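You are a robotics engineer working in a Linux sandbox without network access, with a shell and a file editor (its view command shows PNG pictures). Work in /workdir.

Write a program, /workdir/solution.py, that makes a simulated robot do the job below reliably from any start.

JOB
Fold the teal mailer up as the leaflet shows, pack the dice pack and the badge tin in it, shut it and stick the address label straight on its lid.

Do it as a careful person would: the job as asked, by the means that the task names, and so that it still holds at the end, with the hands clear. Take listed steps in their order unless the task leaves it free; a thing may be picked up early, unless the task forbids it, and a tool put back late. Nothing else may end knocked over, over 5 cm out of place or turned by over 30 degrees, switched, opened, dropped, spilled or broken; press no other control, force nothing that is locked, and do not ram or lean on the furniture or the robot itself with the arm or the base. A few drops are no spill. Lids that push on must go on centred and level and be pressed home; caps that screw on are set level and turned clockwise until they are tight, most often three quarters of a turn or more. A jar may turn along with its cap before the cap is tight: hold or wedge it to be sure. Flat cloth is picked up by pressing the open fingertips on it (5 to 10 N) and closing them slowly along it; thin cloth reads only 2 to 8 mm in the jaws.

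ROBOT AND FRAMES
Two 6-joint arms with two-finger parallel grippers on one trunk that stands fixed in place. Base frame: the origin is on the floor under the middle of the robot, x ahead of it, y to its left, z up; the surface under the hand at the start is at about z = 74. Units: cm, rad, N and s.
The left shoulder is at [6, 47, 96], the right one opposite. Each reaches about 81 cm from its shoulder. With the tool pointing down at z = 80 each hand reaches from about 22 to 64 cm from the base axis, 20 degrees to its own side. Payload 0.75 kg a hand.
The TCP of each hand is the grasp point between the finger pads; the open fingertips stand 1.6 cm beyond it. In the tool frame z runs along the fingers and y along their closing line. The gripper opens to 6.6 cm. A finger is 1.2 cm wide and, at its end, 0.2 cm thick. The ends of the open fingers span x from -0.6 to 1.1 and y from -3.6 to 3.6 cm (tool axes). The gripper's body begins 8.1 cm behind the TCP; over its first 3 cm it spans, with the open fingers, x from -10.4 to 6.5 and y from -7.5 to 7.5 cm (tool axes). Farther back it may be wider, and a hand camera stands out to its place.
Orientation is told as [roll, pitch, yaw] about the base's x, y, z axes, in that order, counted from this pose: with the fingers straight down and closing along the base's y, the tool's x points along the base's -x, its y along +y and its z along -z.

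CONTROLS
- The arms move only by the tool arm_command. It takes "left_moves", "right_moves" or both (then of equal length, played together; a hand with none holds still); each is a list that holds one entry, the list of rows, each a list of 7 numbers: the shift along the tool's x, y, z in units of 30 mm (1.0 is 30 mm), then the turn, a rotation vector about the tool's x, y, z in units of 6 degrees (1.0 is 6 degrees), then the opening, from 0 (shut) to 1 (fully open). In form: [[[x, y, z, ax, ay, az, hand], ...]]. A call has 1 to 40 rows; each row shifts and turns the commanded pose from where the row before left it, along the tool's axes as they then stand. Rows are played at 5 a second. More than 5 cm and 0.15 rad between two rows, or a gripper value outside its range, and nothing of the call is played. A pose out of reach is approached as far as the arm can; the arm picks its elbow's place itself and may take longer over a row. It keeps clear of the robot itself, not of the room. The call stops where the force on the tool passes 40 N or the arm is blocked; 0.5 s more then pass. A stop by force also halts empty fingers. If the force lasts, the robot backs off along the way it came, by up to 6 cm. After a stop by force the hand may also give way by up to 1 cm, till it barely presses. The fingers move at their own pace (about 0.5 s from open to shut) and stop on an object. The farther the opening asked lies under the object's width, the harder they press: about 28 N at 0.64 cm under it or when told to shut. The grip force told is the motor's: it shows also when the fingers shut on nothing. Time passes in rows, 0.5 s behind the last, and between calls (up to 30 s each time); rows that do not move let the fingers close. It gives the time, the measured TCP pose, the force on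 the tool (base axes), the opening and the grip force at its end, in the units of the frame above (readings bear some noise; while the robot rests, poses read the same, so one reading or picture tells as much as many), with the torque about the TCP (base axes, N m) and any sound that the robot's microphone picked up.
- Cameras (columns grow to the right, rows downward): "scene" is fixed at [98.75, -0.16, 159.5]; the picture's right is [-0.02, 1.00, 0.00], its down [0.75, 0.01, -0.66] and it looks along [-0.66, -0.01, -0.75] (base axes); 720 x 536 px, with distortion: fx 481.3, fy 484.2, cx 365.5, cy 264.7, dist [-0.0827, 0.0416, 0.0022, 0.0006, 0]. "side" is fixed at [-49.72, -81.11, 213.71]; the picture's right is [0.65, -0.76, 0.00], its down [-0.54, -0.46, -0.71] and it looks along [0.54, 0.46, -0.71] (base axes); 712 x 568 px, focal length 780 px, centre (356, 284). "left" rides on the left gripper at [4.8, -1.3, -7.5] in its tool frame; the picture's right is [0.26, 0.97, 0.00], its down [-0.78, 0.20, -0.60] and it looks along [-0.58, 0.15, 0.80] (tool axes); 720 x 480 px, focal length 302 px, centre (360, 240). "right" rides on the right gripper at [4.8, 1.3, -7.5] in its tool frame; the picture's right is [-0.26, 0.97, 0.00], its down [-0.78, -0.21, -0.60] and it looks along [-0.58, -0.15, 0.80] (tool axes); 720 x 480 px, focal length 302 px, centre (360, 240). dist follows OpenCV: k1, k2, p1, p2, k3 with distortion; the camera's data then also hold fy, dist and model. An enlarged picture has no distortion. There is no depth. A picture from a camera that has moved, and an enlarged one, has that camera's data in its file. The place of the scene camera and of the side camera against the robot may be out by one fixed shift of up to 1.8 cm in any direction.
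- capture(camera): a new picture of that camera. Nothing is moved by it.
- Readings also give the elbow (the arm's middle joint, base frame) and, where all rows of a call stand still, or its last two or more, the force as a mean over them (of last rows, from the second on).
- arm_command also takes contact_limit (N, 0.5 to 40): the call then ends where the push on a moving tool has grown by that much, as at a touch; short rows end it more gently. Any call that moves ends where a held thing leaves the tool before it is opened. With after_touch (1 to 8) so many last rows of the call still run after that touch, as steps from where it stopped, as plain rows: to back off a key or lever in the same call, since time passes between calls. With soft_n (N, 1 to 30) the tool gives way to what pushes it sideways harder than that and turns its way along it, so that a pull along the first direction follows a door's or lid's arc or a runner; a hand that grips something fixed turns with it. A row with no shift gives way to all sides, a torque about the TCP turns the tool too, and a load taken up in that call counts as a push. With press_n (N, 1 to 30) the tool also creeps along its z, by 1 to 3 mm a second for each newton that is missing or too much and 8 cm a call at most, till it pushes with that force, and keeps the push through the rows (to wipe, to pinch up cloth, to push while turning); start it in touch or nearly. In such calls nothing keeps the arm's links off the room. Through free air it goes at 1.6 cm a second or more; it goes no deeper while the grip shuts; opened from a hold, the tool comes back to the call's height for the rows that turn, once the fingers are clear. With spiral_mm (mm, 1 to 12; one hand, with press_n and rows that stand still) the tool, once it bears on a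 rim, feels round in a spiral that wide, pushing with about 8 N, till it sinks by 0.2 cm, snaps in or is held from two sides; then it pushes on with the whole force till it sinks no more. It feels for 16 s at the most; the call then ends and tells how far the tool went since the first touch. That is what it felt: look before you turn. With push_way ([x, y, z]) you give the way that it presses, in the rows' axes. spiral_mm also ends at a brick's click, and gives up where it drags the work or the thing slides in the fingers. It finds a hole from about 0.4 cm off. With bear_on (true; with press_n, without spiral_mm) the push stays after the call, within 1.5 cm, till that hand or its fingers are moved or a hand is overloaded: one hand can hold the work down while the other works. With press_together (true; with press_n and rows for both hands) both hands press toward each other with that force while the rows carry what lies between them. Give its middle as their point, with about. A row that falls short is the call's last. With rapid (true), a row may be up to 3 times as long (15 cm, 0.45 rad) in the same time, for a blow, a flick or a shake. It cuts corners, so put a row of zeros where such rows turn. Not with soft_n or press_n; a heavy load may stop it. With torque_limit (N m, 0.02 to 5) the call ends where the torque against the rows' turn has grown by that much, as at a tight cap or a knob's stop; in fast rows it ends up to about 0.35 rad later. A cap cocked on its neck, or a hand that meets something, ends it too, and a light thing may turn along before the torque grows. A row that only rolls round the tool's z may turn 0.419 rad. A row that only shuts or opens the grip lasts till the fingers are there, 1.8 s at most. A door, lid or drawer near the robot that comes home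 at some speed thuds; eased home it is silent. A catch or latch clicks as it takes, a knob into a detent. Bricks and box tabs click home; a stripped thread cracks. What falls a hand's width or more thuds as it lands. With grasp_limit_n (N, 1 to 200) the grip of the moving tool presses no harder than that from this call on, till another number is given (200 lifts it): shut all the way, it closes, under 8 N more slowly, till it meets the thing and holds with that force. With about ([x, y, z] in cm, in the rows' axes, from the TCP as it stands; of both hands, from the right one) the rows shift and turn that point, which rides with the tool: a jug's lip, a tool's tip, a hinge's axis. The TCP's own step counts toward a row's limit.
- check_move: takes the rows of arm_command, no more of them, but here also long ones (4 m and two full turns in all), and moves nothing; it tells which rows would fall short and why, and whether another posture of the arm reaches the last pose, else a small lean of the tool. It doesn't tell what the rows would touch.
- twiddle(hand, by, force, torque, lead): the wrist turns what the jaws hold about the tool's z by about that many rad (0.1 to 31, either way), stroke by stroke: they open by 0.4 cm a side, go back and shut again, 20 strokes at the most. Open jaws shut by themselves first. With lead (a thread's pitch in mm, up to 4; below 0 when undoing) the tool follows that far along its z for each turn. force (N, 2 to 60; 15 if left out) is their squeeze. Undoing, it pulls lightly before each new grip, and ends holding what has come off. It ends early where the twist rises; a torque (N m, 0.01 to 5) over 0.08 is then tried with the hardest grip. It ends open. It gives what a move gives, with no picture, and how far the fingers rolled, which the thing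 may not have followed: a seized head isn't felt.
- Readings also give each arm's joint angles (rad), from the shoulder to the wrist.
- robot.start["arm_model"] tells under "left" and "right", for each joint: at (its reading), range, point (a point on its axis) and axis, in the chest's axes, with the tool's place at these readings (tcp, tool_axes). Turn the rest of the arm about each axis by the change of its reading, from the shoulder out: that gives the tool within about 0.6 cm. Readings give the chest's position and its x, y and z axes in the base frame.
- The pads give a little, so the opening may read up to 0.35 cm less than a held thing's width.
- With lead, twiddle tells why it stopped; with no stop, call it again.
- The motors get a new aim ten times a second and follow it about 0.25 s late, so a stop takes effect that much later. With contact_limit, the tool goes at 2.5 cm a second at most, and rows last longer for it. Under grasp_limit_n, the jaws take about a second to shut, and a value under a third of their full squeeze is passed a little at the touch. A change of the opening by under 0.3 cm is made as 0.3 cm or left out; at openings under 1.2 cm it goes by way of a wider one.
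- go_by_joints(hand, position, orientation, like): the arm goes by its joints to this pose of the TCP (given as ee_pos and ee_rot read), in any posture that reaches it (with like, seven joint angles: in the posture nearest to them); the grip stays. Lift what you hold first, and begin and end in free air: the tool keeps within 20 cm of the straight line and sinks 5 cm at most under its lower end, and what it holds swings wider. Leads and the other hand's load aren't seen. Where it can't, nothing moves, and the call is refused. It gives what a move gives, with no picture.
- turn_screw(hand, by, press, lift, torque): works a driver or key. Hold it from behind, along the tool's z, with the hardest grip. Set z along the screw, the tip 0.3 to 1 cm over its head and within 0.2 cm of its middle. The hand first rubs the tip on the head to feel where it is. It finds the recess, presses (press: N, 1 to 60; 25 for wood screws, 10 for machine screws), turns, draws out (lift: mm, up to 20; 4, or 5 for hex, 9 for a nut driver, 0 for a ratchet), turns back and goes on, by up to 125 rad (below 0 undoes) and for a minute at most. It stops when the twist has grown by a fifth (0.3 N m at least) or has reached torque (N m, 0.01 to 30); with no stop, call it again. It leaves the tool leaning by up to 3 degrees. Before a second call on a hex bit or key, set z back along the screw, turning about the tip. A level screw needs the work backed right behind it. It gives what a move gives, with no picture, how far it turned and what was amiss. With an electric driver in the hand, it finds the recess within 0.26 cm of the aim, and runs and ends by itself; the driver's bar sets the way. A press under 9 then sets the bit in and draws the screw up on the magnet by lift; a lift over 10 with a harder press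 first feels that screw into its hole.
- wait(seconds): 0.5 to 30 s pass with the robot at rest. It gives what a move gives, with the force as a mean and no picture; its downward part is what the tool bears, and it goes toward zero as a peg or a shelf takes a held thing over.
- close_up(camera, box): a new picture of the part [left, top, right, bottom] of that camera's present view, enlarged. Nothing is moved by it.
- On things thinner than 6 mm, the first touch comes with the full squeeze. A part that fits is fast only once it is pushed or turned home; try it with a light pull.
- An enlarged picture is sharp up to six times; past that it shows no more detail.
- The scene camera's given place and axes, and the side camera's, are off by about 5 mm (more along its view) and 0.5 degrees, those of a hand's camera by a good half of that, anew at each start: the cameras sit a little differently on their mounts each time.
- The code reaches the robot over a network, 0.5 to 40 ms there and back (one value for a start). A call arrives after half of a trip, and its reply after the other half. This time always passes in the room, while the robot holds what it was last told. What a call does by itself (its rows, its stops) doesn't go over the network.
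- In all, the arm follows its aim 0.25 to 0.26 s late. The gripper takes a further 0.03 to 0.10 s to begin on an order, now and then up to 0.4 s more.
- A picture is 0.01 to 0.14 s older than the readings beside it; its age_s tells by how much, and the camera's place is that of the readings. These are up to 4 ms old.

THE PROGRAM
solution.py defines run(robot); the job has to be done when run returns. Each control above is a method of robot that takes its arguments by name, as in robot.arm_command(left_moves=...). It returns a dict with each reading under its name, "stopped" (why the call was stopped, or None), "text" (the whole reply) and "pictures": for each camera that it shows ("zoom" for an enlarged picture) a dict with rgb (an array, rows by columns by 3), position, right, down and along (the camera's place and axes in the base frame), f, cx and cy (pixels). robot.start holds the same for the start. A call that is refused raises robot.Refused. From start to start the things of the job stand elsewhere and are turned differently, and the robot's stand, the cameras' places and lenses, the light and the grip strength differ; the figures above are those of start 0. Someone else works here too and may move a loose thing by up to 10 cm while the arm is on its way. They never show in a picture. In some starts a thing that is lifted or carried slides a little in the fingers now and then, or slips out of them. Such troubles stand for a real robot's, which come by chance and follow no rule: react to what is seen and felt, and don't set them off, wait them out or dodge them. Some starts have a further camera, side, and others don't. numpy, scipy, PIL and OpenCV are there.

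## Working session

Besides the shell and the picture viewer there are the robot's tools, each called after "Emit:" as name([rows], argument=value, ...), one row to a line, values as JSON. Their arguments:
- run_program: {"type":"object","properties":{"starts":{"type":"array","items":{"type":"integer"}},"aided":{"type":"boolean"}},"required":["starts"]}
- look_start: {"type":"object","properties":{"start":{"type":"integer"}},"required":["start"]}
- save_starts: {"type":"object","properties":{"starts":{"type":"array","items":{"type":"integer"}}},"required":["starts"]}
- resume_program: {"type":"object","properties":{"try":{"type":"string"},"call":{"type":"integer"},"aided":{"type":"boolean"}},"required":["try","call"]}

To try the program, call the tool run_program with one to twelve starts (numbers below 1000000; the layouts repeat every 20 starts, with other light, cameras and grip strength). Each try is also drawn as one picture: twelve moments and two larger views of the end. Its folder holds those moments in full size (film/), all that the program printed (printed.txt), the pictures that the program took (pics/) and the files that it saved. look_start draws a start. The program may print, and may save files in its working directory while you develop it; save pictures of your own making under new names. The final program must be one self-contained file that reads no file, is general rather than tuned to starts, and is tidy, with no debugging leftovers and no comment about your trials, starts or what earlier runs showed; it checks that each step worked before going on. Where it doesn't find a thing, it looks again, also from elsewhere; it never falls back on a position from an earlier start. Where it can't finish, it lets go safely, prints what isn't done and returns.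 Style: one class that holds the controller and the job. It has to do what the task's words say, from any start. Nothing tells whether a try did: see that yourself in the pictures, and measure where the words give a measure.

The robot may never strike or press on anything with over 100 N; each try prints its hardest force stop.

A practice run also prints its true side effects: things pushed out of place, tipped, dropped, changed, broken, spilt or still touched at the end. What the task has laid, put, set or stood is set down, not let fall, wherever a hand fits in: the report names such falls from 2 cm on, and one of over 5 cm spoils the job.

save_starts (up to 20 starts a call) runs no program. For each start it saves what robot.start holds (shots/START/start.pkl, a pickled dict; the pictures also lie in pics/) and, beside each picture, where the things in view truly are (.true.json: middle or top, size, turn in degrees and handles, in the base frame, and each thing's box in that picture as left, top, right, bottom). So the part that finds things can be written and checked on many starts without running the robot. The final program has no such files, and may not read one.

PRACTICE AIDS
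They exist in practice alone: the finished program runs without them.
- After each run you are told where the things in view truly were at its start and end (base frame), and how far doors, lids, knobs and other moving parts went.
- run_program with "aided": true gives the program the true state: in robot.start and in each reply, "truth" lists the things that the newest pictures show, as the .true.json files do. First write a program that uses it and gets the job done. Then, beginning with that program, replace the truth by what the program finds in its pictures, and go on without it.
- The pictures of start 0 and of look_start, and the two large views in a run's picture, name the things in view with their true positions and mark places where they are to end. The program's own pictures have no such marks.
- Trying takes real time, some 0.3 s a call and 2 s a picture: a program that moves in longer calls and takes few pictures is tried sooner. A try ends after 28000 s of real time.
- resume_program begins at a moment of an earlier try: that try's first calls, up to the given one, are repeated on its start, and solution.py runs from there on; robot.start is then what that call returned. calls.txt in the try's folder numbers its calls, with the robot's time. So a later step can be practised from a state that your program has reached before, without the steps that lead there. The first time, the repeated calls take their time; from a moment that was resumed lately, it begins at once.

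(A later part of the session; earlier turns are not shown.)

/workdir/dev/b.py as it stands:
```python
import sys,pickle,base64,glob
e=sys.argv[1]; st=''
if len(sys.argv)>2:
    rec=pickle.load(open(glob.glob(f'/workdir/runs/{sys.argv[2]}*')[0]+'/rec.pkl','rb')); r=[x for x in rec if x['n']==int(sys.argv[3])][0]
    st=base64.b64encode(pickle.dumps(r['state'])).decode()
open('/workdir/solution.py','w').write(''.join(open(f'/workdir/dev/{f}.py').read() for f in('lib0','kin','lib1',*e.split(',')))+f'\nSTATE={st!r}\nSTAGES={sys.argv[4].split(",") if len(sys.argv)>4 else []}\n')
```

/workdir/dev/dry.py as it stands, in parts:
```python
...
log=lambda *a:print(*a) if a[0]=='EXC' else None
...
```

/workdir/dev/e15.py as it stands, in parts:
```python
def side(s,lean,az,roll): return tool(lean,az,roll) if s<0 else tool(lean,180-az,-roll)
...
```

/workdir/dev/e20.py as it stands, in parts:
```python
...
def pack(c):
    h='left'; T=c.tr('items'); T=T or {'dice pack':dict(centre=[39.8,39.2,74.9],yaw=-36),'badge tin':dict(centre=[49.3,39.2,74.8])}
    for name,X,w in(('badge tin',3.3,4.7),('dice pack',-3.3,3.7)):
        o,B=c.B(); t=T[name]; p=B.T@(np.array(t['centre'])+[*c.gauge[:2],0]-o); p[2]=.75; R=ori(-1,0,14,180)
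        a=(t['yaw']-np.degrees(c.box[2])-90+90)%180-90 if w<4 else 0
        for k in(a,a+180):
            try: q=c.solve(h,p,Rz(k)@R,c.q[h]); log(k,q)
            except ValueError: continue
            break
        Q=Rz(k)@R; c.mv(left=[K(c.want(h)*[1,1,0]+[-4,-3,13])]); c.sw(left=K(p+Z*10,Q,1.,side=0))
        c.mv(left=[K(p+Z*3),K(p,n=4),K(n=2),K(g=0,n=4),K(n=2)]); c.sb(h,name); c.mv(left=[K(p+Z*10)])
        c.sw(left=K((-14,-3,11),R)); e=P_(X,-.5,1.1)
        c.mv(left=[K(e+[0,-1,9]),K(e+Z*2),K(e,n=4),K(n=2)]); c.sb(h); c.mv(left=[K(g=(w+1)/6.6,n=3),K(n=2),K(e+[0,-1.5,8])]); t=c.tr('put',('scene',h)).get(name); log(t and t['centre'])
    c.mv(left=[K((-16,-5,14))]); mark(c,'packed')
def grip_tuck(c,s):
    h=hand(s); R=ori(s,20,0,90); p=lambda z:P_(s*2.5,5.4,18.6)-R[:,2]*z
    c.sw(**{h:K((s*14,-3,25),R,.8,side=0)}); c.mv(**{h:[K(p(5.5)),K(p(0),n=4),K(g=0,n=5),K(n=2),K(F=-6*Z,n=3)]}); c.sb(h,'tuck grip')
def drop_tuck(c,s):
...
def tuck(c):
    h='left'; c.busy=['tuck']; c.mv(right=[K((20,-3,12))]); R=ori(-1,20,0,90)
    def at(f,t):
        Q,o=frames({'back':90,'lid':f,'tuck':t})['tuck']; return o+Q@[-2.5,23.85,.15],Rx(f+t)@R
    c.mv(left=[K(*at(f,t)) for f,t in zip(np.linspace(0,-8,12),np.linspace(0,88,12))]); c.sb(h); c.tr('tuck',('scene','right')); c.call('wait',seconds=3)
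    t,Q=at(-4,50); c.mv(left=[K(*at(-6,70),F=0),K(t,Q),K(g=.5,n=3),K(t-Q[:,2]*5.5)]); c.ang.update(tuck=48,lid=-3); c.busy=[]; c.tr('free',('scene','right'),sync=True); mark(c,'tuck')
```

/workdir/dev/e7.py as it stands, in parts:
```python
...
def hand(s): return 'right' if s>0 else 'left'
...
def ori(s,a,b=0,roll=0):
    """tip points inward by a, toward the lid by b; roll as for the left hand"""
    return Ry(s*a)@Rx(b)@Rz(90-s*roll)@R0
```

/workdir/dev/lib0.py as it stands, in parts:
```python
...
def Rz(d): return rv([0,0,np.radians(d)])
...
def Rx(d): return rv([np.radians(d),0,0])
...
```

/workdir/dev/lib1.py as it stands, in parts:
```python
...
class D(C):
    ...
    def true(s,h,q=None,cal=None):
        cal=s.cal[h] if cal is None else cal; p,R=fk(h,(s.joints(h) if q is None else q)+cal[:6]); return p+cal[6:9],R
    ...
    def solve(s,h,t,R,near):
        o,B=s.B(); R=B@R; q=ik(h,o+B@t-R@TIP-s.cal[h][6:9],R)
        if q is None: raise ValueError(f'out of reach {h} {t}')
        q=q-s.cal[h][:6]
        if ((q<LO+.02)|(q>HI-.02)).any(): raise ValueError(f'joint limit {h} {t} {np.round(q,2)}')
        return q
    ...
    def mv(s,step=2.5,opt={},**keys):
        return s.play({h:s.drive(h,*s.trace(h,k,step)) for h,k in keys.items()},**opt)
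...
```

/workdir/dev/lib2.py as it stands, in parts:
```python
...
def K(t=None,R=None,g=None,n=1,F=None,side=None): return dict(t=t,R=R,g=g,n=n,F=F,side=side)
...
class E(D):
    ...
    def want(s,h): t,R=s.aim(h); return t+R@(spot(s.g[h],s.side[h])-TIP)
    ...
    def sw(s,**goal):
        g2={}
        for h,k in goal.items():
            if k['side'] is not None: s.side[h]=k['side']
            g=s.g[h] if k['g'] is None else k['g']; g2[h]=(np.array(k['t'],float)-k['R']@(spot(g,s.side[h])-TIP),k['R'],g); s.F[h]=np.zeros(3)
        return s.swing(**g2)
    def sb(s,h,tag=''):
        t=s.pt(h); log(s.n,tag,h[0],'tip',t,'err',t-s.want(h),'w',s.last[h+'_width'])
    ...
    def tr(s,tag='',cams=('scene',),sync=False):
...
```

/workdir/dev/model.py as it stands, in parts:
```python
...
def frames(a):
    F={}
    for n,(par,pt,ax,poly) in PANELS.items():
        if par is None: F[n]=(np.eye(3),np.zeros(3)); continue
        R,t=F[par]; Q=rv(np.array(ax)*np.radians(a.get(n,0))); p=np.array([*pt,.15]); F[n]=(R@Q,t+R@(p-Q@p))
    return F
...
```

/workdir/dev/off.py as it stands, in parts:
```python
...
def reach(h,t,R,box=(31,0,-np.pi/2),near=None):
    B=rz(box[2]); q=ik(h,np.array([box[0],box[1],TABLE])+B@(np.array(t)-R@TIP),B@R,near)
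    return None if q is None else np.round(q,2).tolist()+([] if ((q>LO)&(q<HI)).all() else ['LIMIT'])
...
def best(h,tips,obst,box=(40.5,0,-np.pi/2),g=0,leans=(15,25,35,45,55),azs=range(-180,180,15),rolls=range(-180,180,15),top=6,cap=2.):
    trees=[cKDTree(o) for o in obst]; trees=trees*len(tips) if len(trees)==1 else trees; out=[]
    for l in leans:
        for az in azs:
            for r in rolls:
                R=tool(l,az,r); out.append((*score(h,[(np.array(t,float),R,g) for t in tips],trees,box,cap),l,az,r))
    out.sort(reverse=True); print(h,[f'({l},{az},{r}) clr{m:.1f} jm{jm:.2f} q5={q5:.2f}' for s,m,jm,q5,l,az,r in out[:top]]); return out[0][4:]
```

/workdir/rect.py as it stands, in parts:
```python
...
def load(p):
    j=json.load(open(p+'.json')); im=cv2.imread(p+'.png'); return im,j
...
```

View /workdir/start0/pics/000_scene.png

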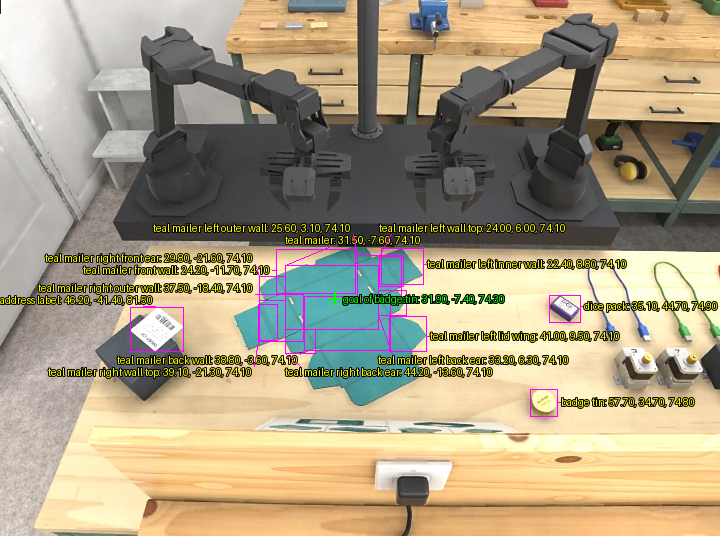

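```bash
cd /workdir && cat > /tmp/s1.py <<'E'
exec(open('/workdir/dev/off.py').read())
box=(38,2,-np.pi/2)
for s in(-1,1):
  for roll in(90,-90):
    for a in(0,20,35,50):
        R=ori(s,a,0,roll); Q=[]
        for t in np.linspace(0,90,10):
            M,o=frames({'back':90,'lid':0,'tuck':t})['tuck']; p=o+M@[s*2.5,23.85,.15]
            Q.append(reach(hand(s),p,Rx(t)@R,box)[:6])
        Q=np.array(Q); print(s,roll,a,Q[0].tolist(),Q[-1].tolist(),'minq5',Q[:,4].min(),'jump',np.abs(np.diff(Q,axis=0)).max().round(2))
E
python3 /tmp/s1.py; python3 - <<'E'
import json
for t in json.load(open('/workdir/shots/14/pics/000_scene.true.json'))['things'] if isinstance(json.load(open('/workdir/shots/14/pics/000_scene.true.json')),dict) else json.load(open('/workdir/shots/14/pics/000_scene.true.json')): print(str(t)[:230])
E
```

```text
-1 90 0 [0.85, 0.85, 0.62, -0.0, 1.67, 2.42] [1.26, 0.76, 1.68, -1.81, 1.37, -2.24] minq5 0.96 jump 6.02
-1 90 20 [0.75, 0.58, 1.15, 0.27, 1.18, 2.24] [1.16, 0.64, 1.97, -2.26, 1.22, -1.97] minq5 0.47 jump 5.76
-1 90 35 [0.67, 0.49, 1.4, 0.59, 0.93, 1.96] [1.03, 0.59, 2.1, -2.68, 1.16, -1.77] minq5 0.07 jump 4.61
-1 90 50 [0.6, 0.46, 1.59, 1.04, 0.82, 1.53] [0.87, 0.58, 2.14, 3.14, 1.15, -1.57] minq5 0.34 jump 0.66
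-1 -90 0 [0.85, 0.89, 0.54, -0.0, 1.71, -0.72] [1.26, 0.78, 1.65, -1.81, 1.37, 0.88] minq5 0.97 jump 0.34
-1 -90 20 [0.76, 0.6, 1.12, 0.27, 1.19, -0.88] [1.17, 0.65, 1.95, -2.24, 1.21, 1.16] minq5 0.48 jump 0.54
-1 -90 35 [0.68, 0.5, 1.38, 0.59, 0.94, -1.16] [1.05, 0.6, 2.09, -2.66, 1.16, 1.37] minq5 0.09 jump 1.65
-1 -90 50 [0.61, 0.46, 1.57, 1.03, 0.82, -1.59] [0.89, 0.58, 2.14, -3.12, 1.15, 1.56] minq5 0.32 jump 6.23
{'name': 'teal mailer', 'centre': [32.6, 1.7, 74.1], 'size': [18.6, 10.8, 0.3], 'yaw': -103.0, 'tilt': 0, 'foot_top_z': [74.0, 74.3], 'box': [329, 278, 392, 313]}
{'name': 'dice pack', 'centre': [39.8, 39.2, 74.9], 'size': [5.4, 3.7, 1.8], 'yaw': -36.0, 'tilt': 0, 'foot_top_z': [74.0, 75.8], 'box': [252, 327, 265, 343]}
{'name': 'teal mailer inside', 'top': [33.0, 1.7, 74.3], 'size': [14.2, 8.1], 'yaw': -103.0}
{'name': 'badge tin', 'centre': [49.3, 39.2, 74.8], 'size': [4.7, 4.7, 1.7], 'yaw': -11.0, 'tilt': 0, 'foot_top_z': [74.0, 75.7], 'box': [233, 313, 248, 327]}
{'name': 'address label', 'centre': [34.6, -36.4, 81.5], 'size': [8.0, 7.0, 0.0], 'yaw': -88.0, 'tilt': 0, 'foot_top_z': [81.5, 81.6], 'box': [419, 224, 447, 240]}
{'name': 'teal mailer right back ear', 'centre': [38.1, -11.1, 74.1], 'handles': [[37.3, -12.8, 74.1]], 'moves': 'turns', 'axis': [-0.98, 0.22, 0.0], 'pivot': [38.8, -8.9, 74.1], 'now': 0.0, 'shut_open': [90.0, 0.0], 'box': [366, 
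{'name': 'teal mailer right outer wall', 'centre': [29.9, -10.3, 74.1], 'moves': 'turns', 'axis': [-0.98, 0.22, 0.0], 'pivot': [30.5, -7.4, 74.1], 'now': -0.0, 'shut_open': [90.0, 0.0], 'box': [376, 272, 404, 294]}
{'name': 'teal mailer right wall top', 'centre': [29.2, -13.5, 74.1], 'moves': 'turns', 'axis': [-0.98, 0.22, 0.0], 'pivot': [29.3, -13.1, 74.1], 'now': 0.0, 'shut_open': [90.0, 0.0], 'box': [391, 273, 406, 286]}
{'name': 'teal mailer right inner wall', 'centre': [28.5, -16.6, 74.1], 'handles': [[28.0, -18.7, 74.1]], 'moves': 'turns', 'axis': [-0.98, 0.22, 0.0], 'pivot': [29.1, -13.8, 74.1], 'now': 0.0, 'shut_open': [90.0, 0.0], 'box': [39
{'name': 'teal mailer back wall', 'centre': [40.7, -0.1, 74.1], 'moves': 'turns', 'axis': [-0.22, -0.98, 0.0], 'pivot': [37.8, 0.6, 74.1], 'now': -0.0, 'shut_open': [90.0, 0.0], 'box': [322, 270, 375, 295]}
{'name': 'teal mailer right front ear', 'centre': [22.1, -7.6, 74.1], 'handles': [[22.1, -9.4, 74.1]], 'moves': 'turns', 'axis': [-0.98, 0.22, 0.0], 'pivot': [22.4, -5.2, 74.1], 'now': -0.0, 'shut_open': [90.0, 0.0]}
{'name': 'teal mailer right lid wing', 'centre': [46.5, -12.0, 74.1], 'handles': [[47.1, -14.2, 74.1]], 'moves': 'turns', 'axis': [-0.98, 0.22, 0.0], 'pivot': [46.8, -9.8, 74.1], 'now': 0.0, 'shut_open': [90.0, 0.0], 'box': [351, 
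{'name': 'teal mailer left inner wall', 'centre': [36.6, 20.1, 74.1], 'handles': [[37.1, 22.2, 74.1]], 'moves': 'turns', 'axis': [0.98, -0.22, 0.0], 'pivot': [36.0, 17.3, 74.1], 'now': 0.0, 'shut_open': [90.0, 0.0], 'box': [311, 3
{'name': 'teal mailer left wall top', 'centre': [35.9, 17.0, 74.1], 'moves': 'turns', 'axis': [0.98, -0.22, 0.0], 'pivot': [35.9, 16.6, 74.1], 'now': 0.0, 'shut_open': [90.0, 0.0], 'box': [312, 301, 329, 320]}
{'name': 'teal mailer lid', 'centre': [48.7, -1.8, 74.1], 'moves': 'turns', 'axis': [-0.22, -0.98, 0.0], 'pivot': [43.6, -0.7, 74.1], 'now': -0.0, 'shut_open': [90.0, 0.0], 'box': [311, 256, 364, 285]}
{'name': 'teal mailer front wall', 'centre': [24.4, 3.5, 74.1], 'moves': 'turns', 'axis': [0.22, 0.98, 0.0], 'pivot': [27.3, 2.9, 74.1], 'now': 0.0, 'shut_open': [90.0, 0.0], 'box': [346, 297, 387, 318]}Traceback (most recent call last):
  File "/tmp/s1.py", line 9, in <module>
    Q.append(reach(hand(s),p,Rx(t)@R,box)[:6])
             ~~~~~~~~~~~~~~~~~~~~~~~~~~~~^^^^
TypeError: 'NoneType' object is not subscriptable
```

```bash
cd /workdir && python3 - <<'E'
import json,pickle,numpy as np,glob
for k in range(20):
    T={}
    for f in glob.glob(f'/workdir/shots/{k}/pics/*.true.json'):
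        j=json.load(open(f)); j=j['things'] if isinstance(j,dict) else j
        for t in j: T[t['name']]=t
    o=[]
    for n in('dice pack','badge tin'):
        t=T.get(n)
        if t: d=np.array(t['centre'][:2])-[6,47]; o.append(f"{n[:4]} {t['centre'][:2]} r={np.hypot(*d):.0f} rel={(t['yaw']-np.degrees(np.arctan2(d[1],d[0]))+90)%180-90:.0f}")
    t=T.get('address label'); d=np.array(t['centre'][:2])-[6,-47]; o.append(f"lab {t['centre'][:2]} {t['yaw']} r={np.hypot(*d):.0f}")
    m=T['teal mailer']; print(k,*o,m['centre'][:2],m['yaw'])
E
```

```text
0 dice [35.1, 44.7] r=29 rel=49 badg [57.7, 34.7] r=53 rel=-46 lab [46.2, -41.4] -125.0 r=41 [31.5, -7.6] -61.0
1 dice [53.3, 37.1] r=48 rel=30 badg [53.7, 27.9] r=51 rel=18 lab [40.5, -47.0] -75.0 r=34 [33.0, -3.9] -124.0
2 dice [52.6, 45.3] r=47 rel=54 badg [37.6, 32.7] r=35 rel=-57 lab [46.3, -43.8] -101.0 r=40 [25.8, 1.8] -92.0
3 dice [57.3, 46.5] r=51 rel=-68 badg [42.8, 43.5] r=37 rel=-2 lab [38.6, -39.0] -59.0 r=34 [28.5, 1.1] -72.0
4 dice [24.8, 27.8] r=27 rel=-85 badg [40.3, 39.6] r=35 rel=89 lab [55.6, -47.4] -110.0 r=50 [28.6, -1.1] -97.0
5 dice [63.8, 30.3] r=60 rel=11 badg [62.4, 37.4] r=57 rel=20 lab [57.3, -33.1] -76.0 r=53 [29.9, 8.6] -57.0
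6 dice [42.4, 33.5] r=39 rel=29 badg [57.3, 32.7] r=53 rel=-19 lab [37.5, -49.5] -79.0 r=32 [32.2, -1.2] -113.0
7 dice [63.4, 46.9] r=57 rel=8 badg [38.7, 37.7] r=34 rel=-60 lab [55.1, -38.6] -109.0 r=50 [31.4, 11.4] -105.0
8 dice [41.3, 38.0] r=36 rel=-45 badg [61.4, 34.7] r=57 rel=-70 lab [53.5, -45.6] -117.0 r=48 [32.4, -6.8] -72.0
9 dice [58.9, 33.6] r=55 rel=-16 badg [47.9, 32.9] r=44 rel=23 lab [58.4, -42.9] -69.0 r=53 [26.7, 5.5] -69.0
10 dice [65.1, 36.8] r=60 rel=-20 badg [55.4, 40.8] r=50 rel=-81 lab [34.9, -33.3] -106.0 r=32 [29.0, -1.2] -55.0
11 dice [42.5, 27.6] r=41 rel=12 badg [57.0, 22.4] r=57 rel=-29 lab [33.0, -58.3] -80.0 r=29 [33.8, -10.4] -67.0
12 dice [37.2, 44.0] r=31 rel=14 badg [55.6, 44.3] r=50 rel=46 lab [53.5, -39.3] -98.0 r=48 [25.9, -0.2] -101.0
13 dice [37.8, 39.6] r=33 rel=-74 badg [64.3, 34.7] r=60 rel=-77 lab [43.0, -32.9] -124.0 r=40 [29.9, 2.8] -116.0
14 dice [39.8, 39.2] r=35 rel=-23 badg [49.3, 39.2] r=44 rel=-1 lab [34.6, -36.4] -88.0 r=31 [32.6, 1.7] -103.0
15 dice [36.4, 32.5] r=34 rel=-42 badg [55.5, 29.0] r=53 rel=86 lab [41.0, -41.6] -119.0 r=35 [31.8, -5.1] -112.0
16 dice [35.7, 42.9] r=30 rel=-13 badg [61.4, 44.1] r=55 rel=42 lab [37.2, -42.1] -81.0 r=32 [33.4, 6.7] -95.0
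17 dice [38.9, 36.6] r=35 rel=-62 badg [62.2, 31.9] r=58 rel=4 lab [45.2, -48.6] -107.0 r=39 [27.7, -2.0] -76.0
18 dice [51.4, 22.6] r=52 rel=-19 badg [57.1, 33.7] r=53 rel=78 lab [44.9, -55.4] -116.0 r=40 [31.9, -10.8] -100.0
19 dice [56.9, 47.5] r=51 rel=-83 badg [32.8, 37.9] r=28 rel=-53 lab [34.3, -36.1] -107.0 r=30 [26.3, 1.6] -94.0
```

```bash
cd /workdir && python3 - <<'E'
import re
s=open('dev/e20.py').read()
old=s[s.index("        a=(t['yaw']"):s.index("        Q=Rz(k)@R;")]
new="""        a=t['yaw']-np.degrees(c.box[2])-90; best=None
        for k in ((a,a+180) if w<4 else range(-90,91,15)):
            try: q=c.solve(h,p,Rz(k)@R,c.q[h])
            except ValueError: continue
            sc=min(3.05-abs(q[5]),.8)+min(q[2],.9)-.1*abs(q[5]+2.3)
            if best is None or sc>best[0]: best=(sc,k,q)
        k=best[1]; log(best)
"""
s=s.replace(old,new)
s=s.replace("h=hand(s); R=ori(s,20,0,90); p=","h=hand(s); R=ori(s,20,0,90) if s>0 else ori(s,12,0,-90); p=")
s=s.replace("c.mv(right=[K((20,-3,12))]); R=ori(-1,20,0,90)","c.mv(right=[K((20,-3,12))]); R=ori(-1,12,0,-90)")
open('dev/e20.py','w').write(s)
E
python3 dev/b.py lib2,model,e7,e13,e15,e17,e18,e19,e20 047 175 right_ears,right_wall,let_go,pack,wings,tuck && python3 dev/dry.py
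```

```text
176 h=hand(s); c.mv(**{h:[K((s*14,-12,8) | 12 l.fing/fearL=-0.1@0 l.fing/outerL=-0.0@0 l.fing/topL=-0.1@0 l.fing/innerL=0.0@0
189 R=ori(s,50); c.mv(**{h:[K(P(24.5,4), | 31 r.rail/feeder=0.0@6
192 c.mv(**{h:[K(A(78,6.15),ori(s,5,22), | 22 r.big/tuck=0.4@14 r.big/lid=0.2@20 r.rail/front=0.5@21
194 c.mv(**{h:[K(A(50,6.15),ori(s,-12,22 | 12 r.big/lid=0.3@0 r.big/tuck=0.5@0
197 c.mv(**{h:[K(P(9,1.5),g=0,n=5),K(n=5 | 10 r.fing/fearR=-0.1@4
198 for z,F in((1.2,8),(1,14)): c.mv(**{ | 6 r.fing/front=0.0@4
199 for z,F in((1.2,8),(1,14)): c.mv(**{ | 6 r.fing/front=-0.1@2
201 c.mv(**{h:[K(P(8.7,8.5),ori(s,0,18), | 20 r.big/tuck=0.0@8
EXC KeyError('yaw')
```

```bash
cd /workdir && sed -i "s/a=t\['yaw'\]-np.degrees/a=t.get('yaw',0)-np.degrees/" dev/e20.py && python3 dev/b.py lib2,model,e7,e13,e15,e17,e18,e19,e20 047 175 right_ears,right_wall,let_go,pack,wings,tuck && python3 dev/dry.py | tail -n +9
```

```text
214 Q=Rz(k)@R; c.mv(left=[K(c.want(h)*[1 | 32 l.rail/tuck=0.2@10 l.fing/wingL=-0.1@12
222 c.sw(**{h:K((s*14,-3,25),R,.8,side=0 | 20 r.fing/tuck=-0.0@14
229 c.sw(**{h:K((s*14,-3,25),R,.8,side=0 | 20 l.fing/tuck=0.0@14
232 c.mv(**{h:[K(at(-20,2,7)[0]),K(at(-1 | 23  rsing=0.27
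234 c.mv(**{h:[K(at(e)[0],F=0) for e in  | 7  rsing=0.29
```

```bash
cd /workdir && python3 - <<'E'
s=open('dev/e20.py').read()
s=s.replace("c.mv(left=[K(c.want(h)*[1,1,0]+[-4,-3,13])])","c.mv(left=[K((-17,-5,13))])")
s=s.replace("c.sw(**{h:K((s*14,-3,25),R,.8,side=0)}); c.mv(**{h:[K(p(5.5))","c.sw(**{h:K((s*20,-3,21),R,.8,side=0)}); c.mv(**{h:[K((s*12,3,24.5)),K(p(5.5))")
open('dev/e20.py','w').write(s)
E
python3 dev/b.py lib2,model,e7,e13,e15,e17,e18,e19,e20 047 175 right_ears,right_wall,let_go,pack,wings,tuck && python3 dev/dry.py | tail -n +9
```

```text
222 c.sw(**{h:K((s*20,-3,21),R,.8,side=0 | 23 r.fing/tuck=-0.0@18
229 c.sw(**{h:K((s*20,-3,21),R,.8,side=0 | 23 l.fing/tuck=0.0@18
232 c.mv(**{h:[K(at(-20,2,7)[0]),K(at(-1 | 23  rsing=0.27
234 c.mv(**{h:[K(at(e)[0],F=0) for e in  | 7  rsing=0.29
```

Emit:
resume_program(try="047_start14", call=175, aided=true)

```text
start 14: the program ran to its end; ended at 600 s after 116 calls; force stops 0; side effects: none; picture: runs/048_start14/film.png
truly, at the start (base frame, cm): teal mailer middle [32.6, 1.7, 74.1], turned -103.0 degrees; dice pack middle [39.8, 39.2, 74.9], turned -36.0 degrees; teal mailer inside top [33.0, 1.7, 74.3], turned -103.0 degrees; badge tin middle [49.3, 39.2, 74.8], turned -11.0 degrees; address label middle [34.6, -36.4, 81.5], turned -88.0 degrees; teal mailer right back ear middle [38.1, -11.1, 74.1], turned to 0.0 degrees (shut 90.0, open 0.0); teal mailer right outer wall middle [29.9, -10.3, 74.1], turned to -0.0 degrees (shut 90.0, open 0.0); teal mailer right wall top middle [29.2, -13.5, 74.1], turned to 0.0 degrees (shut 90.0, open 0.0); teal mailer right inner wall middle [28.5, -16.6, 74.1], turned to 0.0 degrees (shut 90.0, open 0.0); teal mailer back wall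 middle [40.7, -0.1, 74.1], turned to -0.0 degrees (shut 90.0, open 0.0); teal mailer right front ear middle [22.1, -7.6, 74.1], turned to -0.0 degrees (shut 90.0, open 0.0); teal mailer right lid wing middle [46.5, -12.0, 74.1], turned to 0.0 degrees (shut 90.0, open 0.0); teal mailer left inner wall middle [36.6, 20.1, 74.1], turned to 0.0 degrees (shut 90.0, open 0.0); teal mailer left wall top middle [35.9, 17.0, 74.1], turned to 0.0 degrees (shut 90.0, open 0.0); teal mailer lid middle [48.7, -1.8, 74.1], turned to -0.0 degrees (shut 90.0, open 0.0); teal mailer front wall middle [24.4, 3.5, 74.1], turned to 0.0 degrees (shut 90.0, open 0.0)
truly, at the end (base frame, cm): teal mailer middle [39.3, 2.0, 74.1], turned -89.0 degrees; dice pack middle [38.1, 5.7, 75.2], turned -178.0 degrees; teal mailer inside top [39.7, 2.1, 74.3], turned -89.0 degrees; badge tin middle [38.5, -1.0, 75.1], turned -40.0 degrees; address label middle [34.6, -36.4, 81.5], turned -88.0 degrees; teal mailer tuck flap middle [42.4, 2.1, 92.3], turned to 42.6 degrees (shut 90.0, open 0.0); teal mailer left lid wing middle [42.4, 10.1, 85.2], turned to 95.0 degrees (shut 90.0, open 0.0); teal mailer lid middle [44.6, 2.1, 85.3], turned to 4.8 degrees (shut 90.0, open 0.0); teal mailer right wall top middle [39.4, -7.0, 80.0], turned to 92.6 degrees (shut 90.0, open 0.0); teal mailer right lid wing middle [42.6, -5.8, 85.2], turned to 99.3 degrees (shut 90.0, open 0.0); teal mailer right front ear middle [36.4, -7.0, 77.0], turned to 89.5 degrees (shut 90.0, open 0.0); teal mailer right outer wall middle [39.4, -7.3, 77.1], turned to 89.5 degrees (shut 90.0, open 0.0); teal mailer right inner wall middle [39.4, -6.6, 77.1], turned to 86.8 degrees (shut 90.0, open 0.0); teal mailer left wall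 top middle [39.2, 11.1, 80.1], turned to 86.3 degrees (shut 90.0, open 0.0); label feeder middle [39.4, -36.3, 77.7], turned -88.0 degrees; teal mailer right back ear middle [47.1, -7.8, 76.9], turned to -66.7 degrees (shut 90.0, open 0.0)
truly, parts that move: teal mailer right back ear turns from 90 (shut) to 0 (open) degrees: 0 at the start, -71 to 0 on the way, -66.7 at the end; teal mailer right outer wall turns from 90 (shut) to 0 (open) degrees: -0 at the start, -0 to 90 on the way, 89.5 at the end; teal mailer right wall top turns from 90 (shut) to 0 (open) degrees: 0 at the start, -0.1 to 93.3 on the way, 92.6 at the end; teal mailer right inner wall turns from 90 (shut) to 0 (open) degrees: 0 at the start, 0 to 110.3 on the way, 86.8 at the end; teal mailer back wall turns from 90 (shut) to 0 (open) degrees: -0 at the start, -0 to 88.6 on the way, 88.4 at the end; teal mailer right front ear turns from 90 (shut) to 0 (open) degrees: -0 at the start, -30.6 to 167 on the way, 89.5 at the end; teal mailer right lid wing turns from 90 (shut) to 0 (open) degrees: 0 at the start, 0 to 171.4 on the way, 99.3 at the end; teal mailer left inner wall turns from 90 (shut) to 0 (open) degrees: 0 at the start, 0 to 95.1 on the way, 93 at the end
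```

```bash
cd /workdir && dev/l | grep -v "^2[01][0-9]" | head -90
```

```text
/workdir/runs/048_start14
176 T start [40.7 9.0 74.3] -89.0 1 bw=88.3
180 fearR r tip [6.19 -3.72 1.49] err [0.01 -0.12 0.03] w 0.0
182 T fearR [40.9 9.6 74.2] -88.0 0 rfe=167.0
186 T  [40.9 9.6 74.2] -88.0 0 rfe=95.5
188 bearR r tip [6.39 3.79 1.56] err [0.21 0.16 0.06] w 0.0
190 T bearR [40.8 9.6 74.2] -88.0 0 rbe=-30.9
194 T  [40.8 9.6 74.2] -88.0 0 
MARK ears 194
199 T pried [40.7 9.6 74.2] -88.0 0 lwt=85.8 row=10.3 rwt=-0.1
MARK outer up 202
MARK top folded 211
MARK straddled 214
220 T squeezed [38.4 2.5 74.1] -90.0 0 rbe=-70.9 riw=110.3 row=90.0 rwt=69.8
221 ([0.9 -1.8 20.8] 32.8) r tip [8.99 -0.78 1.73] err [-0.01 0.22 0.53] w 0.8
223 T down [38.4 2.5 74.1] -90.0 0 
224 ([-1.6 -8.9 29.9] 33.2) r tip [8.97 -0.77 1.68] err [-0.03 0.23 0.68] w 0.84
226 T down [38.4 2.5 74.1] -90.0 0 riw=108.5 rwt=71.7
229 T released [38.4 2.4 74.1] -90.0 0 riw=106.4 rwt=72.6
MARK rolled 229
SOUND heard: click click
230  r tip [8.81 -0.74 6.32] err [0.11 0.26 0.12] w 0.0
232 T press [38.4 2.4 74.1] -90.0 0 riw=90.7 rwt=88.6
233 [4.8 2.6 24.7] r tip [8.82 -0.78 6.27] err [0.12 0.22 0.07] w 0.0
236 T seated [38.3 2.4 74.1] -90.0 0 riw=86.6 rwt=92.7
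MARK seated 236
238 T free [38.1 2.0 74.1] -90.0 0 l=2.5 lwt=86.3
MARK folded 238
239 T items [38.1 2.0 74.1] -90.0 0 
(np.float64(1.6782959244627305) 30 array([ 0.23588782  0.52791125  1.92206158 -0.26241031  0.52145475
       -2.08295924]))
243 badge tin l tip [-37.39 11.51 0.73] err [-0.28 -0.01 -0.02] w 4.58
246  l tip [3.01 -0.66 1.15] err [-0.29 -0.16 0.05] w 4.58
249 T put [38.1 2.0 74.1] -90.0 0 
[37.2 -0.9 75.1]
(np.float64(1.499391814652163) np.float64(143.51893344094321) array([ 0.24860725  0.5249693   1.92812112 -0.02833965  0.89827857
       -0.29391815]))
252 dice pack l tip [-37.4 1.91 0.73] err [-0.21 -0.1 -0.02] w 3.57
255  l tip [-3.56 -0.8 1.12] err [-0.26 -0.3 0.02] w 3.57
258 T put [38.1 2.0 74.1] -90.0 0 
[37.0 5.7 75.2]
MARK packed 259
261 tuck grip r tip [2.48 5.1 17.83] err [-0.02 -0.3 -0.77] w 0.17
263 wingL l tip [-5.31 4.33 11.19] err [-0.38 0.1 -0.19] w 0.0
266 T wingL [38.1 1.6 74.3] -90.0 1 l=4.5 llw=163.1 tf=-0.8
270 T  [38.1 1.6 74.2] -90.0 1 llw=95.1
273 tuck grip l tip [-2.66 5.3 18.33] err [-0.16 -0.1 -0.27] w 0.17
276 wingR r tip [5.02 4.15 11.31] err [0.08 -0.08 -0.06] w 0.0
279 T wingR [38.0 1.8 74.2] -90.0 0 fw=89.5 l=3.4 rbe=-67.0 rlw=170.1
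283 T  [38.0 1.8 74.2] -90.0 0 rlw=99.4
MARK wings 283
285  l tip [-2.53 4.33 16.79] err [-0.03 -0.44 0.04] w 0.17
287 T tuck [38.3 1.8 74.6] -89.0 5 l=8.2 tf=77.5
291 T free [39.3 2.0 74.1] -89.0 0 l=4.8 tf=42.6
MARK tuck 291
```

View /workdir/runs/048_start14/film.png

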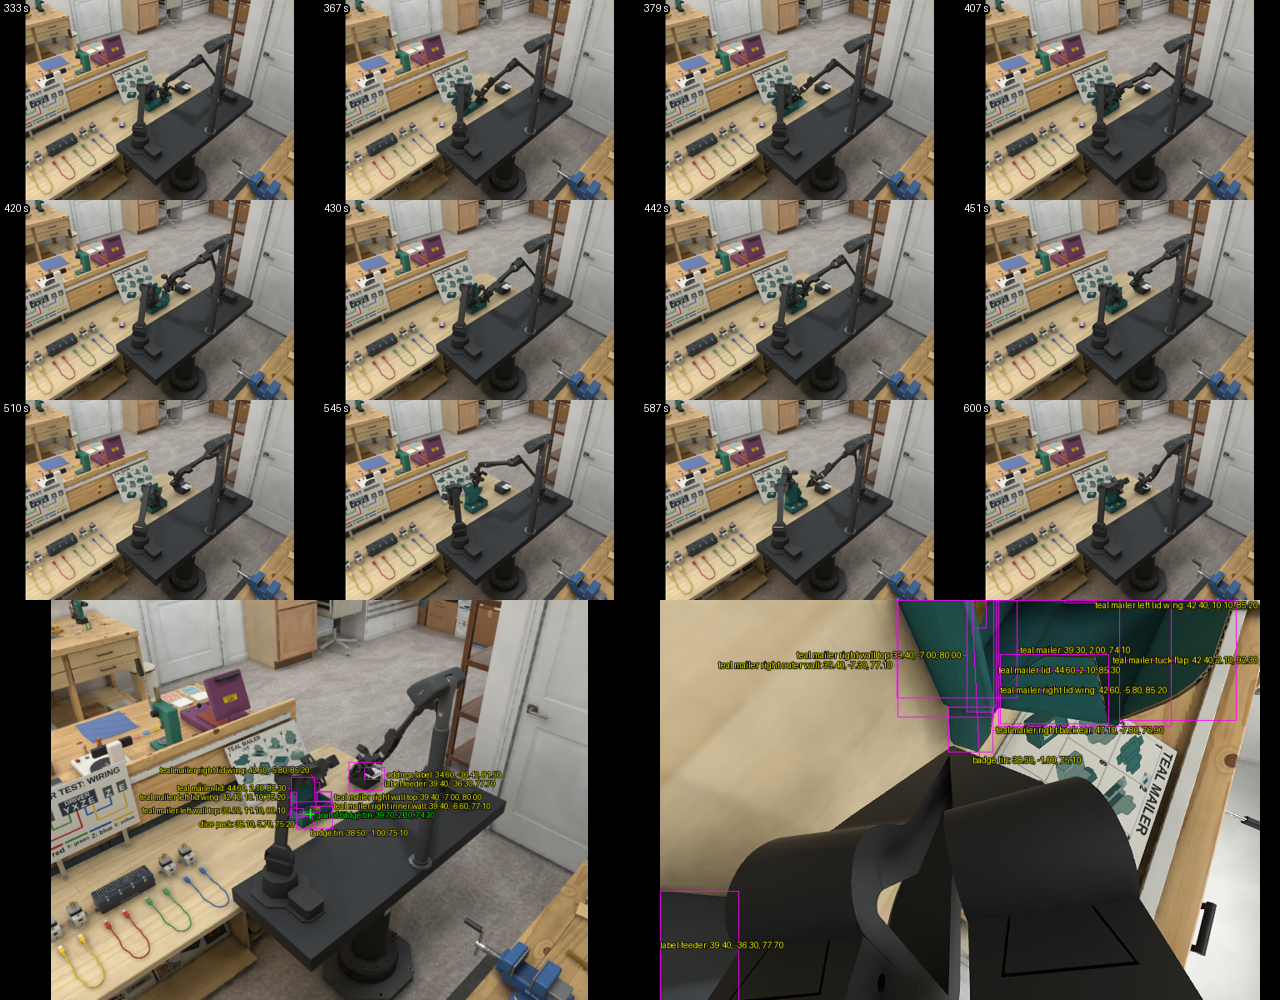

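```bash
cd /workdir && ls runs/048_start14/pics | grep png | head -14; grep -n "rbe" runs/04[4-7]*/log.txt | head; dev/m . 2 640 182 190 && python3 - <<'E'
import pickle,numpy as np
rec=pickle.load(open('/workdir/runs/048_start14/rec.pkl','rb'))
for r in rec:
    if 186<=r['n']<=192:
        print(r['n'],r['name'],[ (t['name'][12:],t['now']) for t in r['r'].get('truth',[]) if 'ear' in t['name'] and 'now' in t], len(r['args'].get('right_moves',[[]])[0]))
E
```

```text
221_scene.png
222_scene.png
228_scene.png
229_left.png
232_scene.png
233_left.png
236_scene.png
237_left.png
240_scene.png
241_left.png
245_scene.png
246_right.png
249_scene.png
251_scene.png
runs/044_start14/log.txt:3:62 T over [32.6, 0.1, 74.1] -91.0 0 bw=161.6 lbe=-75.3 rbe=-75.3
runs/044_start14/log.txt:4:66 T end [32.6, 0.2, 74.2] -91.0 0 bw=96.7 l=4.5 lbe=-38.2 rbe=-38.2 riw=0.1 rwt=-0.1
runs/047_start14/log.txt:22:213 T  [38.3, 2.5, 74.1] -91.0 0 rbe=-64.0 rfe=89.4 riw=74.6 row=88.4 rwt=83.5
runs/047_start14/log.txt:25:216 T near [38.3, 2.5, 74.1] -91.0 0 rbe=-65.3 riw=80.1
runs/047_start14/log.txt:27:219 T squeezed [38.3, 2.5, 74.1] -90.0 0 rbe=-71.0 riw=110.2 row=90.0 rwt=69.9Traceback (most recent call last):
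  File "/workdir/dev/m", line 15, in <module>
    cv2.imwrite('/workdir/v/a.png',np.vstack([np.hstack(a[i:i+cols]) for i in range(0,len(a),cols)]))
                                   ~~~~~~~~~^^^^^^^^^^^^^^^^^^^^^^^^^^^^^^^^^^^^^^^^^^^^^^^^^^^^^^^^
    return _nx.concatenate(arrs, 0, dtype=dtype, casting=casting)
           ~~~~~~~~~~~~~~~^^^^^^^^^^^^^^^^^^^^^^^^^^^^^^^^^^^^^^^
ValueError: need at least one array to concatenate
```

View /workdir/v/a.png

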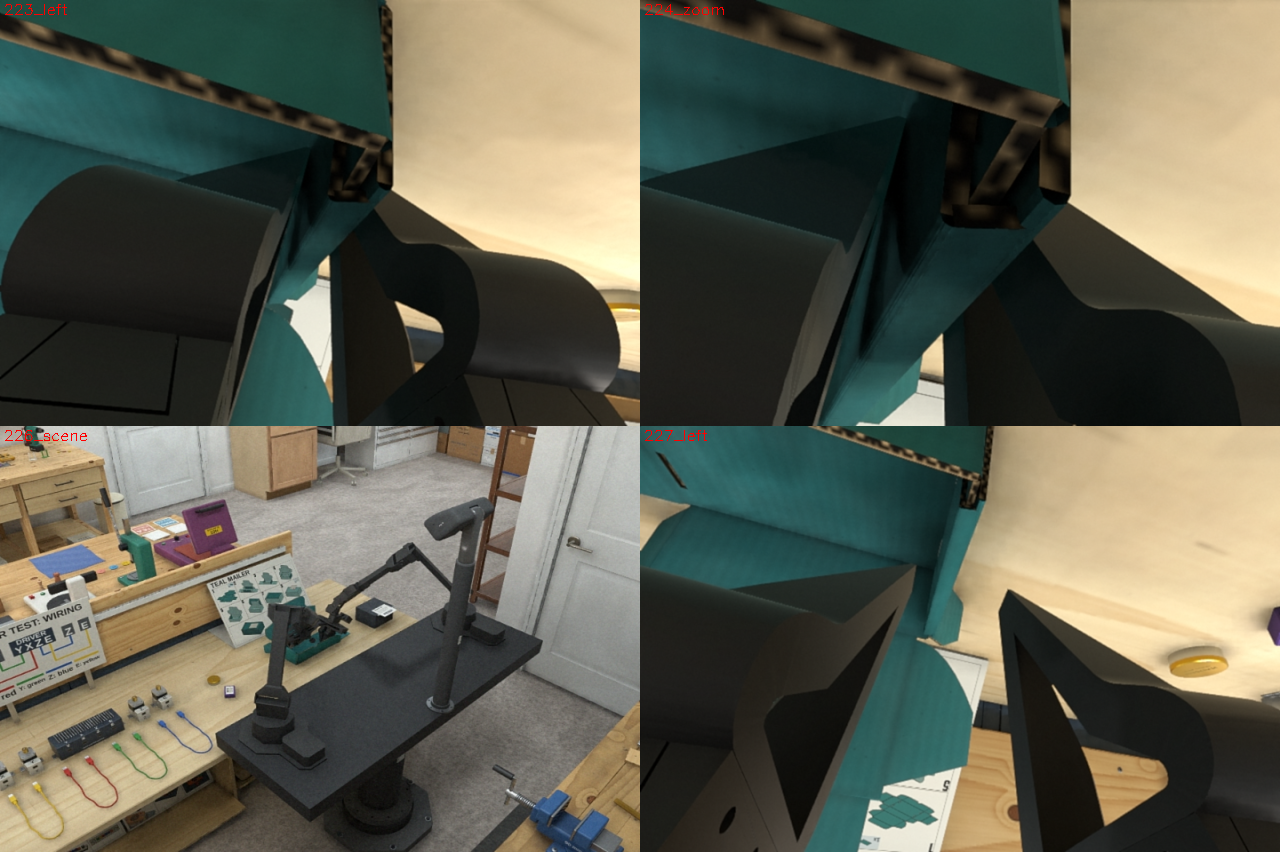

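```bash
cd /workdir && dev/m . 2 640 229 233 
```

```text
(no output)
```

View /workdir/v/a.png

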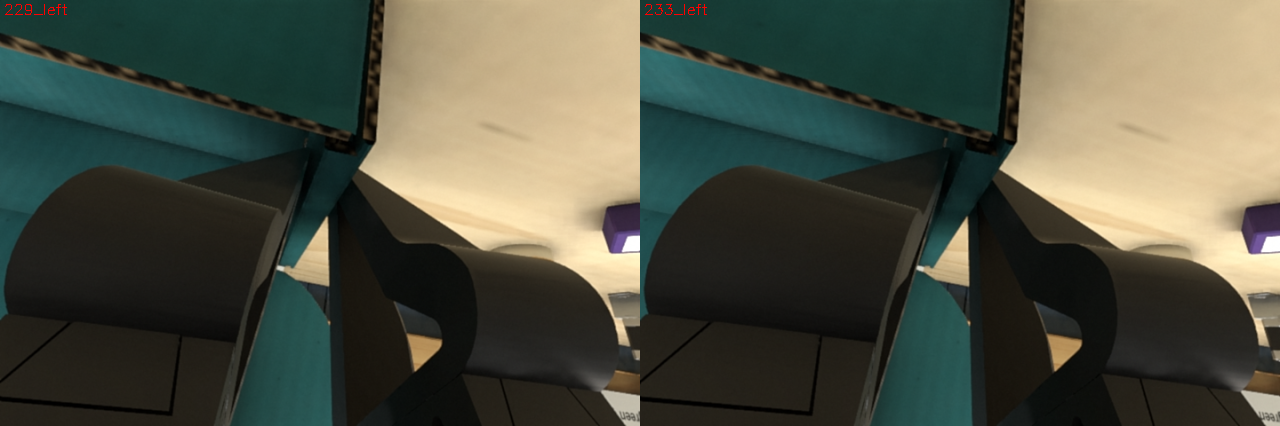

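```bash
cd /workdir && cat > dev/e21.py <<'E'
def dbg(c):
    s=1; end=1; h='right'; name='bearR'
    def at(e,off=.5,r=3.3):
        Q,o=frames({**c.ang,name:e})[name]; return o+Q@[s*(9+r),end*(5.25+np.interp(e,[90,152],[1.9,1.4])),-off],Q[:,2]
    R=side(s,52,15,0); cams=('scene','right'); log(c.ang)
    c.mv(right=[K((18,3,5))]); c.tr('a',cams)
    c.mv(right=[K((s*17,end*11,4),R,0,side=0)]); c.tr('b',cams)
    c.mv(right=[K((s*13,end*11,2.3))]); c.tr('c',cams)
    c.mv(right=[K(at(-25,1)[0])]); c.sb(h); c.tr('d',cams)
    for e in(0,24,48): c.mv(right=[K(at(e)[0],F=at(e)[1]*np.interp(e,[0,25],[0,.8]))]); c.sb(h); c.tr(e,cams)
E
python3 dev/b.py lib2,model,e7,e13,e15,e17,e18,e19,e20,e21 048 186 dbg
```

```text
(no output)
```

Emit:
resume_program(try="048_start14", call=186, aided=true)

```text
start 14: the program ran to its end; ended at 381 s after 22 calls; force stops 0; side effects: mailer right back ear is still touched; mailer left side is still touched; mailer left inner is still touched; picture: runs/049_start14/film.png
truly, at the start (base frame, cm): teal mailer middle [32.6, 1.7, 74.1], turned -103.0 degrees; dice pack middle [39.8, 39.2, 74.9], turned -36.0 degrees; teal mailer inside top [33.0, 1.7, 74.3], turned -103.0 degrees; badge tin middle [49.3, 39.2, 74.8], turned -11.0 degrees; address label middle [34.6, -36.4, 81.5], turned -88.0 degrees; teal mailer right back ear middle [38.1, -11.1, 74.1], turned to 0.0 degrees (shut 90.0, open 0.0); teal mailer right outer wall middle [29.9, -10.3, 74.1], turned to -0.0 degrees (shut 90.0, open 0.0); teal mailer right wall top middle [29.2, -13.5, 74.1], turned to 0.0 degrees (shut 90.0, open 0.0); teal mailer right inner wall middle [28.5, -16.6, 74.1], turned to 0.0 degrees (shut 90.0, open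 0.0); teal mailer back wall middle [40.7, -0.1, 74.1], turned to -0.0 degrees (shut 90.0, open 0.0); teal mailer right front ear middle [22.1, -7.6, 74.1], turned to -0.0 degrees (shut 90.0, open 0.0); teal mailer right lid wing middle [46.5, -12.0, 74.1], turned to 0.0 degrees (shut 90.0, open 0.0); teal mailer left inner wall middle [36.6, 20.1, 74.1], turned to 0.0 degrees (shut 90.0, open 0.0); teal mailer left wall top middle [35.9, 17.0, 74.1], turned to 0.0 degrees (shut 90.0, open 0.0); teal mailer lid middle [48.7, -1.8, 74.1], turned to -0.0 degrees (shut 90.0, open 0.0); teal mailer front wall middle [24.4, 3.5, 74.1], turned to 0.0 degrees (shut 90.0, open 0.0)
truly, at the end (base frame, cm): teal mailer middle [40.9, 9.7, 74.2], turned -88.0 degrees; dice pack middle [39.8, 39.2, 74.9], turned -36.0 degrees; teal mailer inside top [41.3, 9.7, 74.3], turned -88.0 degrees; badge tin middle [49.3, 39.2, 74.8], turned -11.0 degrees; address label middle [34.6, -36.4, 81.5], turned -88.0 degrees; teal mailer left wall top middle [40.5, 18.7, 80.1], turned to 85.8 degrees (shut 90.0, open 0.0); teal mailer right back ear middle [45.0, -0.7, 77.1], turned to 48.9 degrees (shut 90.0, open 0.0); teal mailer left front ear middle [37.5, 18.6, 77.0], turned to 89.5 degrees (shut 90.0, open 0.0); teal mailer left inner wall middle [40.5, 18.4, 77.2], turned to 94.7 degrees (shut 90.0, open 0.0); teal mailer left outer wall middle [40.5, 19.0, 77.1], turned to 89.8 degrees (shut 90.0, open 0.0); teal mailer right outer wall middle [41.4, -2.6, 74.2], turned to 0.2 degrees (shut 90.0, open 0.0); teal mailer right wall top middle [41.5, -5.9, 74.3], turned to 0.8 degrees (shut 90.0, open 0.0); teal mailer left back ear middle [43.6, 18.8, 77.0], turned to 89.5 degrees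 (shut 90.0, open 0.0); teal mailer right inner wall middle [41.6, -9.1, 74.3], turned to 0.1 degrees (shut 90.0, open 0.0); teal mailer right front ear middle [38.1, 0.8, 77.1], turned to 95.5 degrees (shut 90.0, open 0.0); teal mailer right lid wing middle [46.6, -0.4, 85.4], turned to 0.3 degrees (shut 90.0, open 0.0)
truly, parts that move: teal mailer right back ear turns from 90 (shut) to 0 (open) degrees: 0 at the start, -38 to 48.9 on the way, 48.9 at the end; teal mailer right outer wall turns from 90 (shut) to 0 (open) degrees: -0 at the start, -0 to 0.3 on the way, 0.2 at the end; teal mailer right wall top turns from 90 (shut) to 0 (open) degrees: 0 at the start, 0 to 0.8 on the way, 0.8 at the end; teal mailer right inner wall turns from 90 (shut) to 0 (open) degrees: 0 at the start, 0 to 0.1 on the way, 0.1 at the end; teal mailer back wall turns from 90 (shut) to 0 (open) degrees: -0 at the start, -0 to 88.4 on the way, 88.4 at the end; teal mailer right front ear turns from 90 (shut) to 0 (open) degrees: -0 at the start, -30.6 to 167 on the way, 95.5 at the end; teal mailer right lid wing turns from 90 (shut) to 0 (open) degrees: 0 at the start, 0 to 0.3 on the way, 0.3 at the end; teal mailer left inner wall turns from 90 (shut) to 0 (open) degrees: 0 at the start, 0 to 95.1 on the way, 94.7 at the end
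```

```bash
cd /workdir && dev/l; dev/m . 4 400 '*right'
```

```text
/workdir/runs/049_start14
187 T start [40.9 9.6 74.2] -88.0 0 rfe=95.5
{'back': 87 'front': 88 'fearL': 90 'bearL': 90 'outerL': 90 'topL': 90 'innerL': 90 'fearR': 88 'bearR': -38}
190 T a [40.9 9.6 74.2] -88.0 0 
193 T b [40.9 9.6 74.2] -88.0 0 
196 T c [40.9 9.6 74.2] -88.0 0 
197  r tip [12.65 9.07 1.69] err [1.14 1.15 -0.08] w 0.0
199 T d [40.8 9.6 74.2] -88.0 0 rbe=-34.9
200  r tip [13.41 7.41 1.73] err [1.11 1.27 -0.14] w 0.0
202 T 0 [40.8 9.6 74.2] -88.0 0 rbe=-13.5
203  r tip [13.28 5.65 1.66] err [1.0 0.9 -0.28] w 0.0
205 T 24 [41.0 9.7 74.2] -87.0 0 rbe=22.6
206  r tip [11.54 3.27 1.91] err [-0.15 -0.21 -0.1] w 0.0
208 T 48 [40.9 9.7 74.2] -88.0 0 lwt=85.8 rbe=48.9
```

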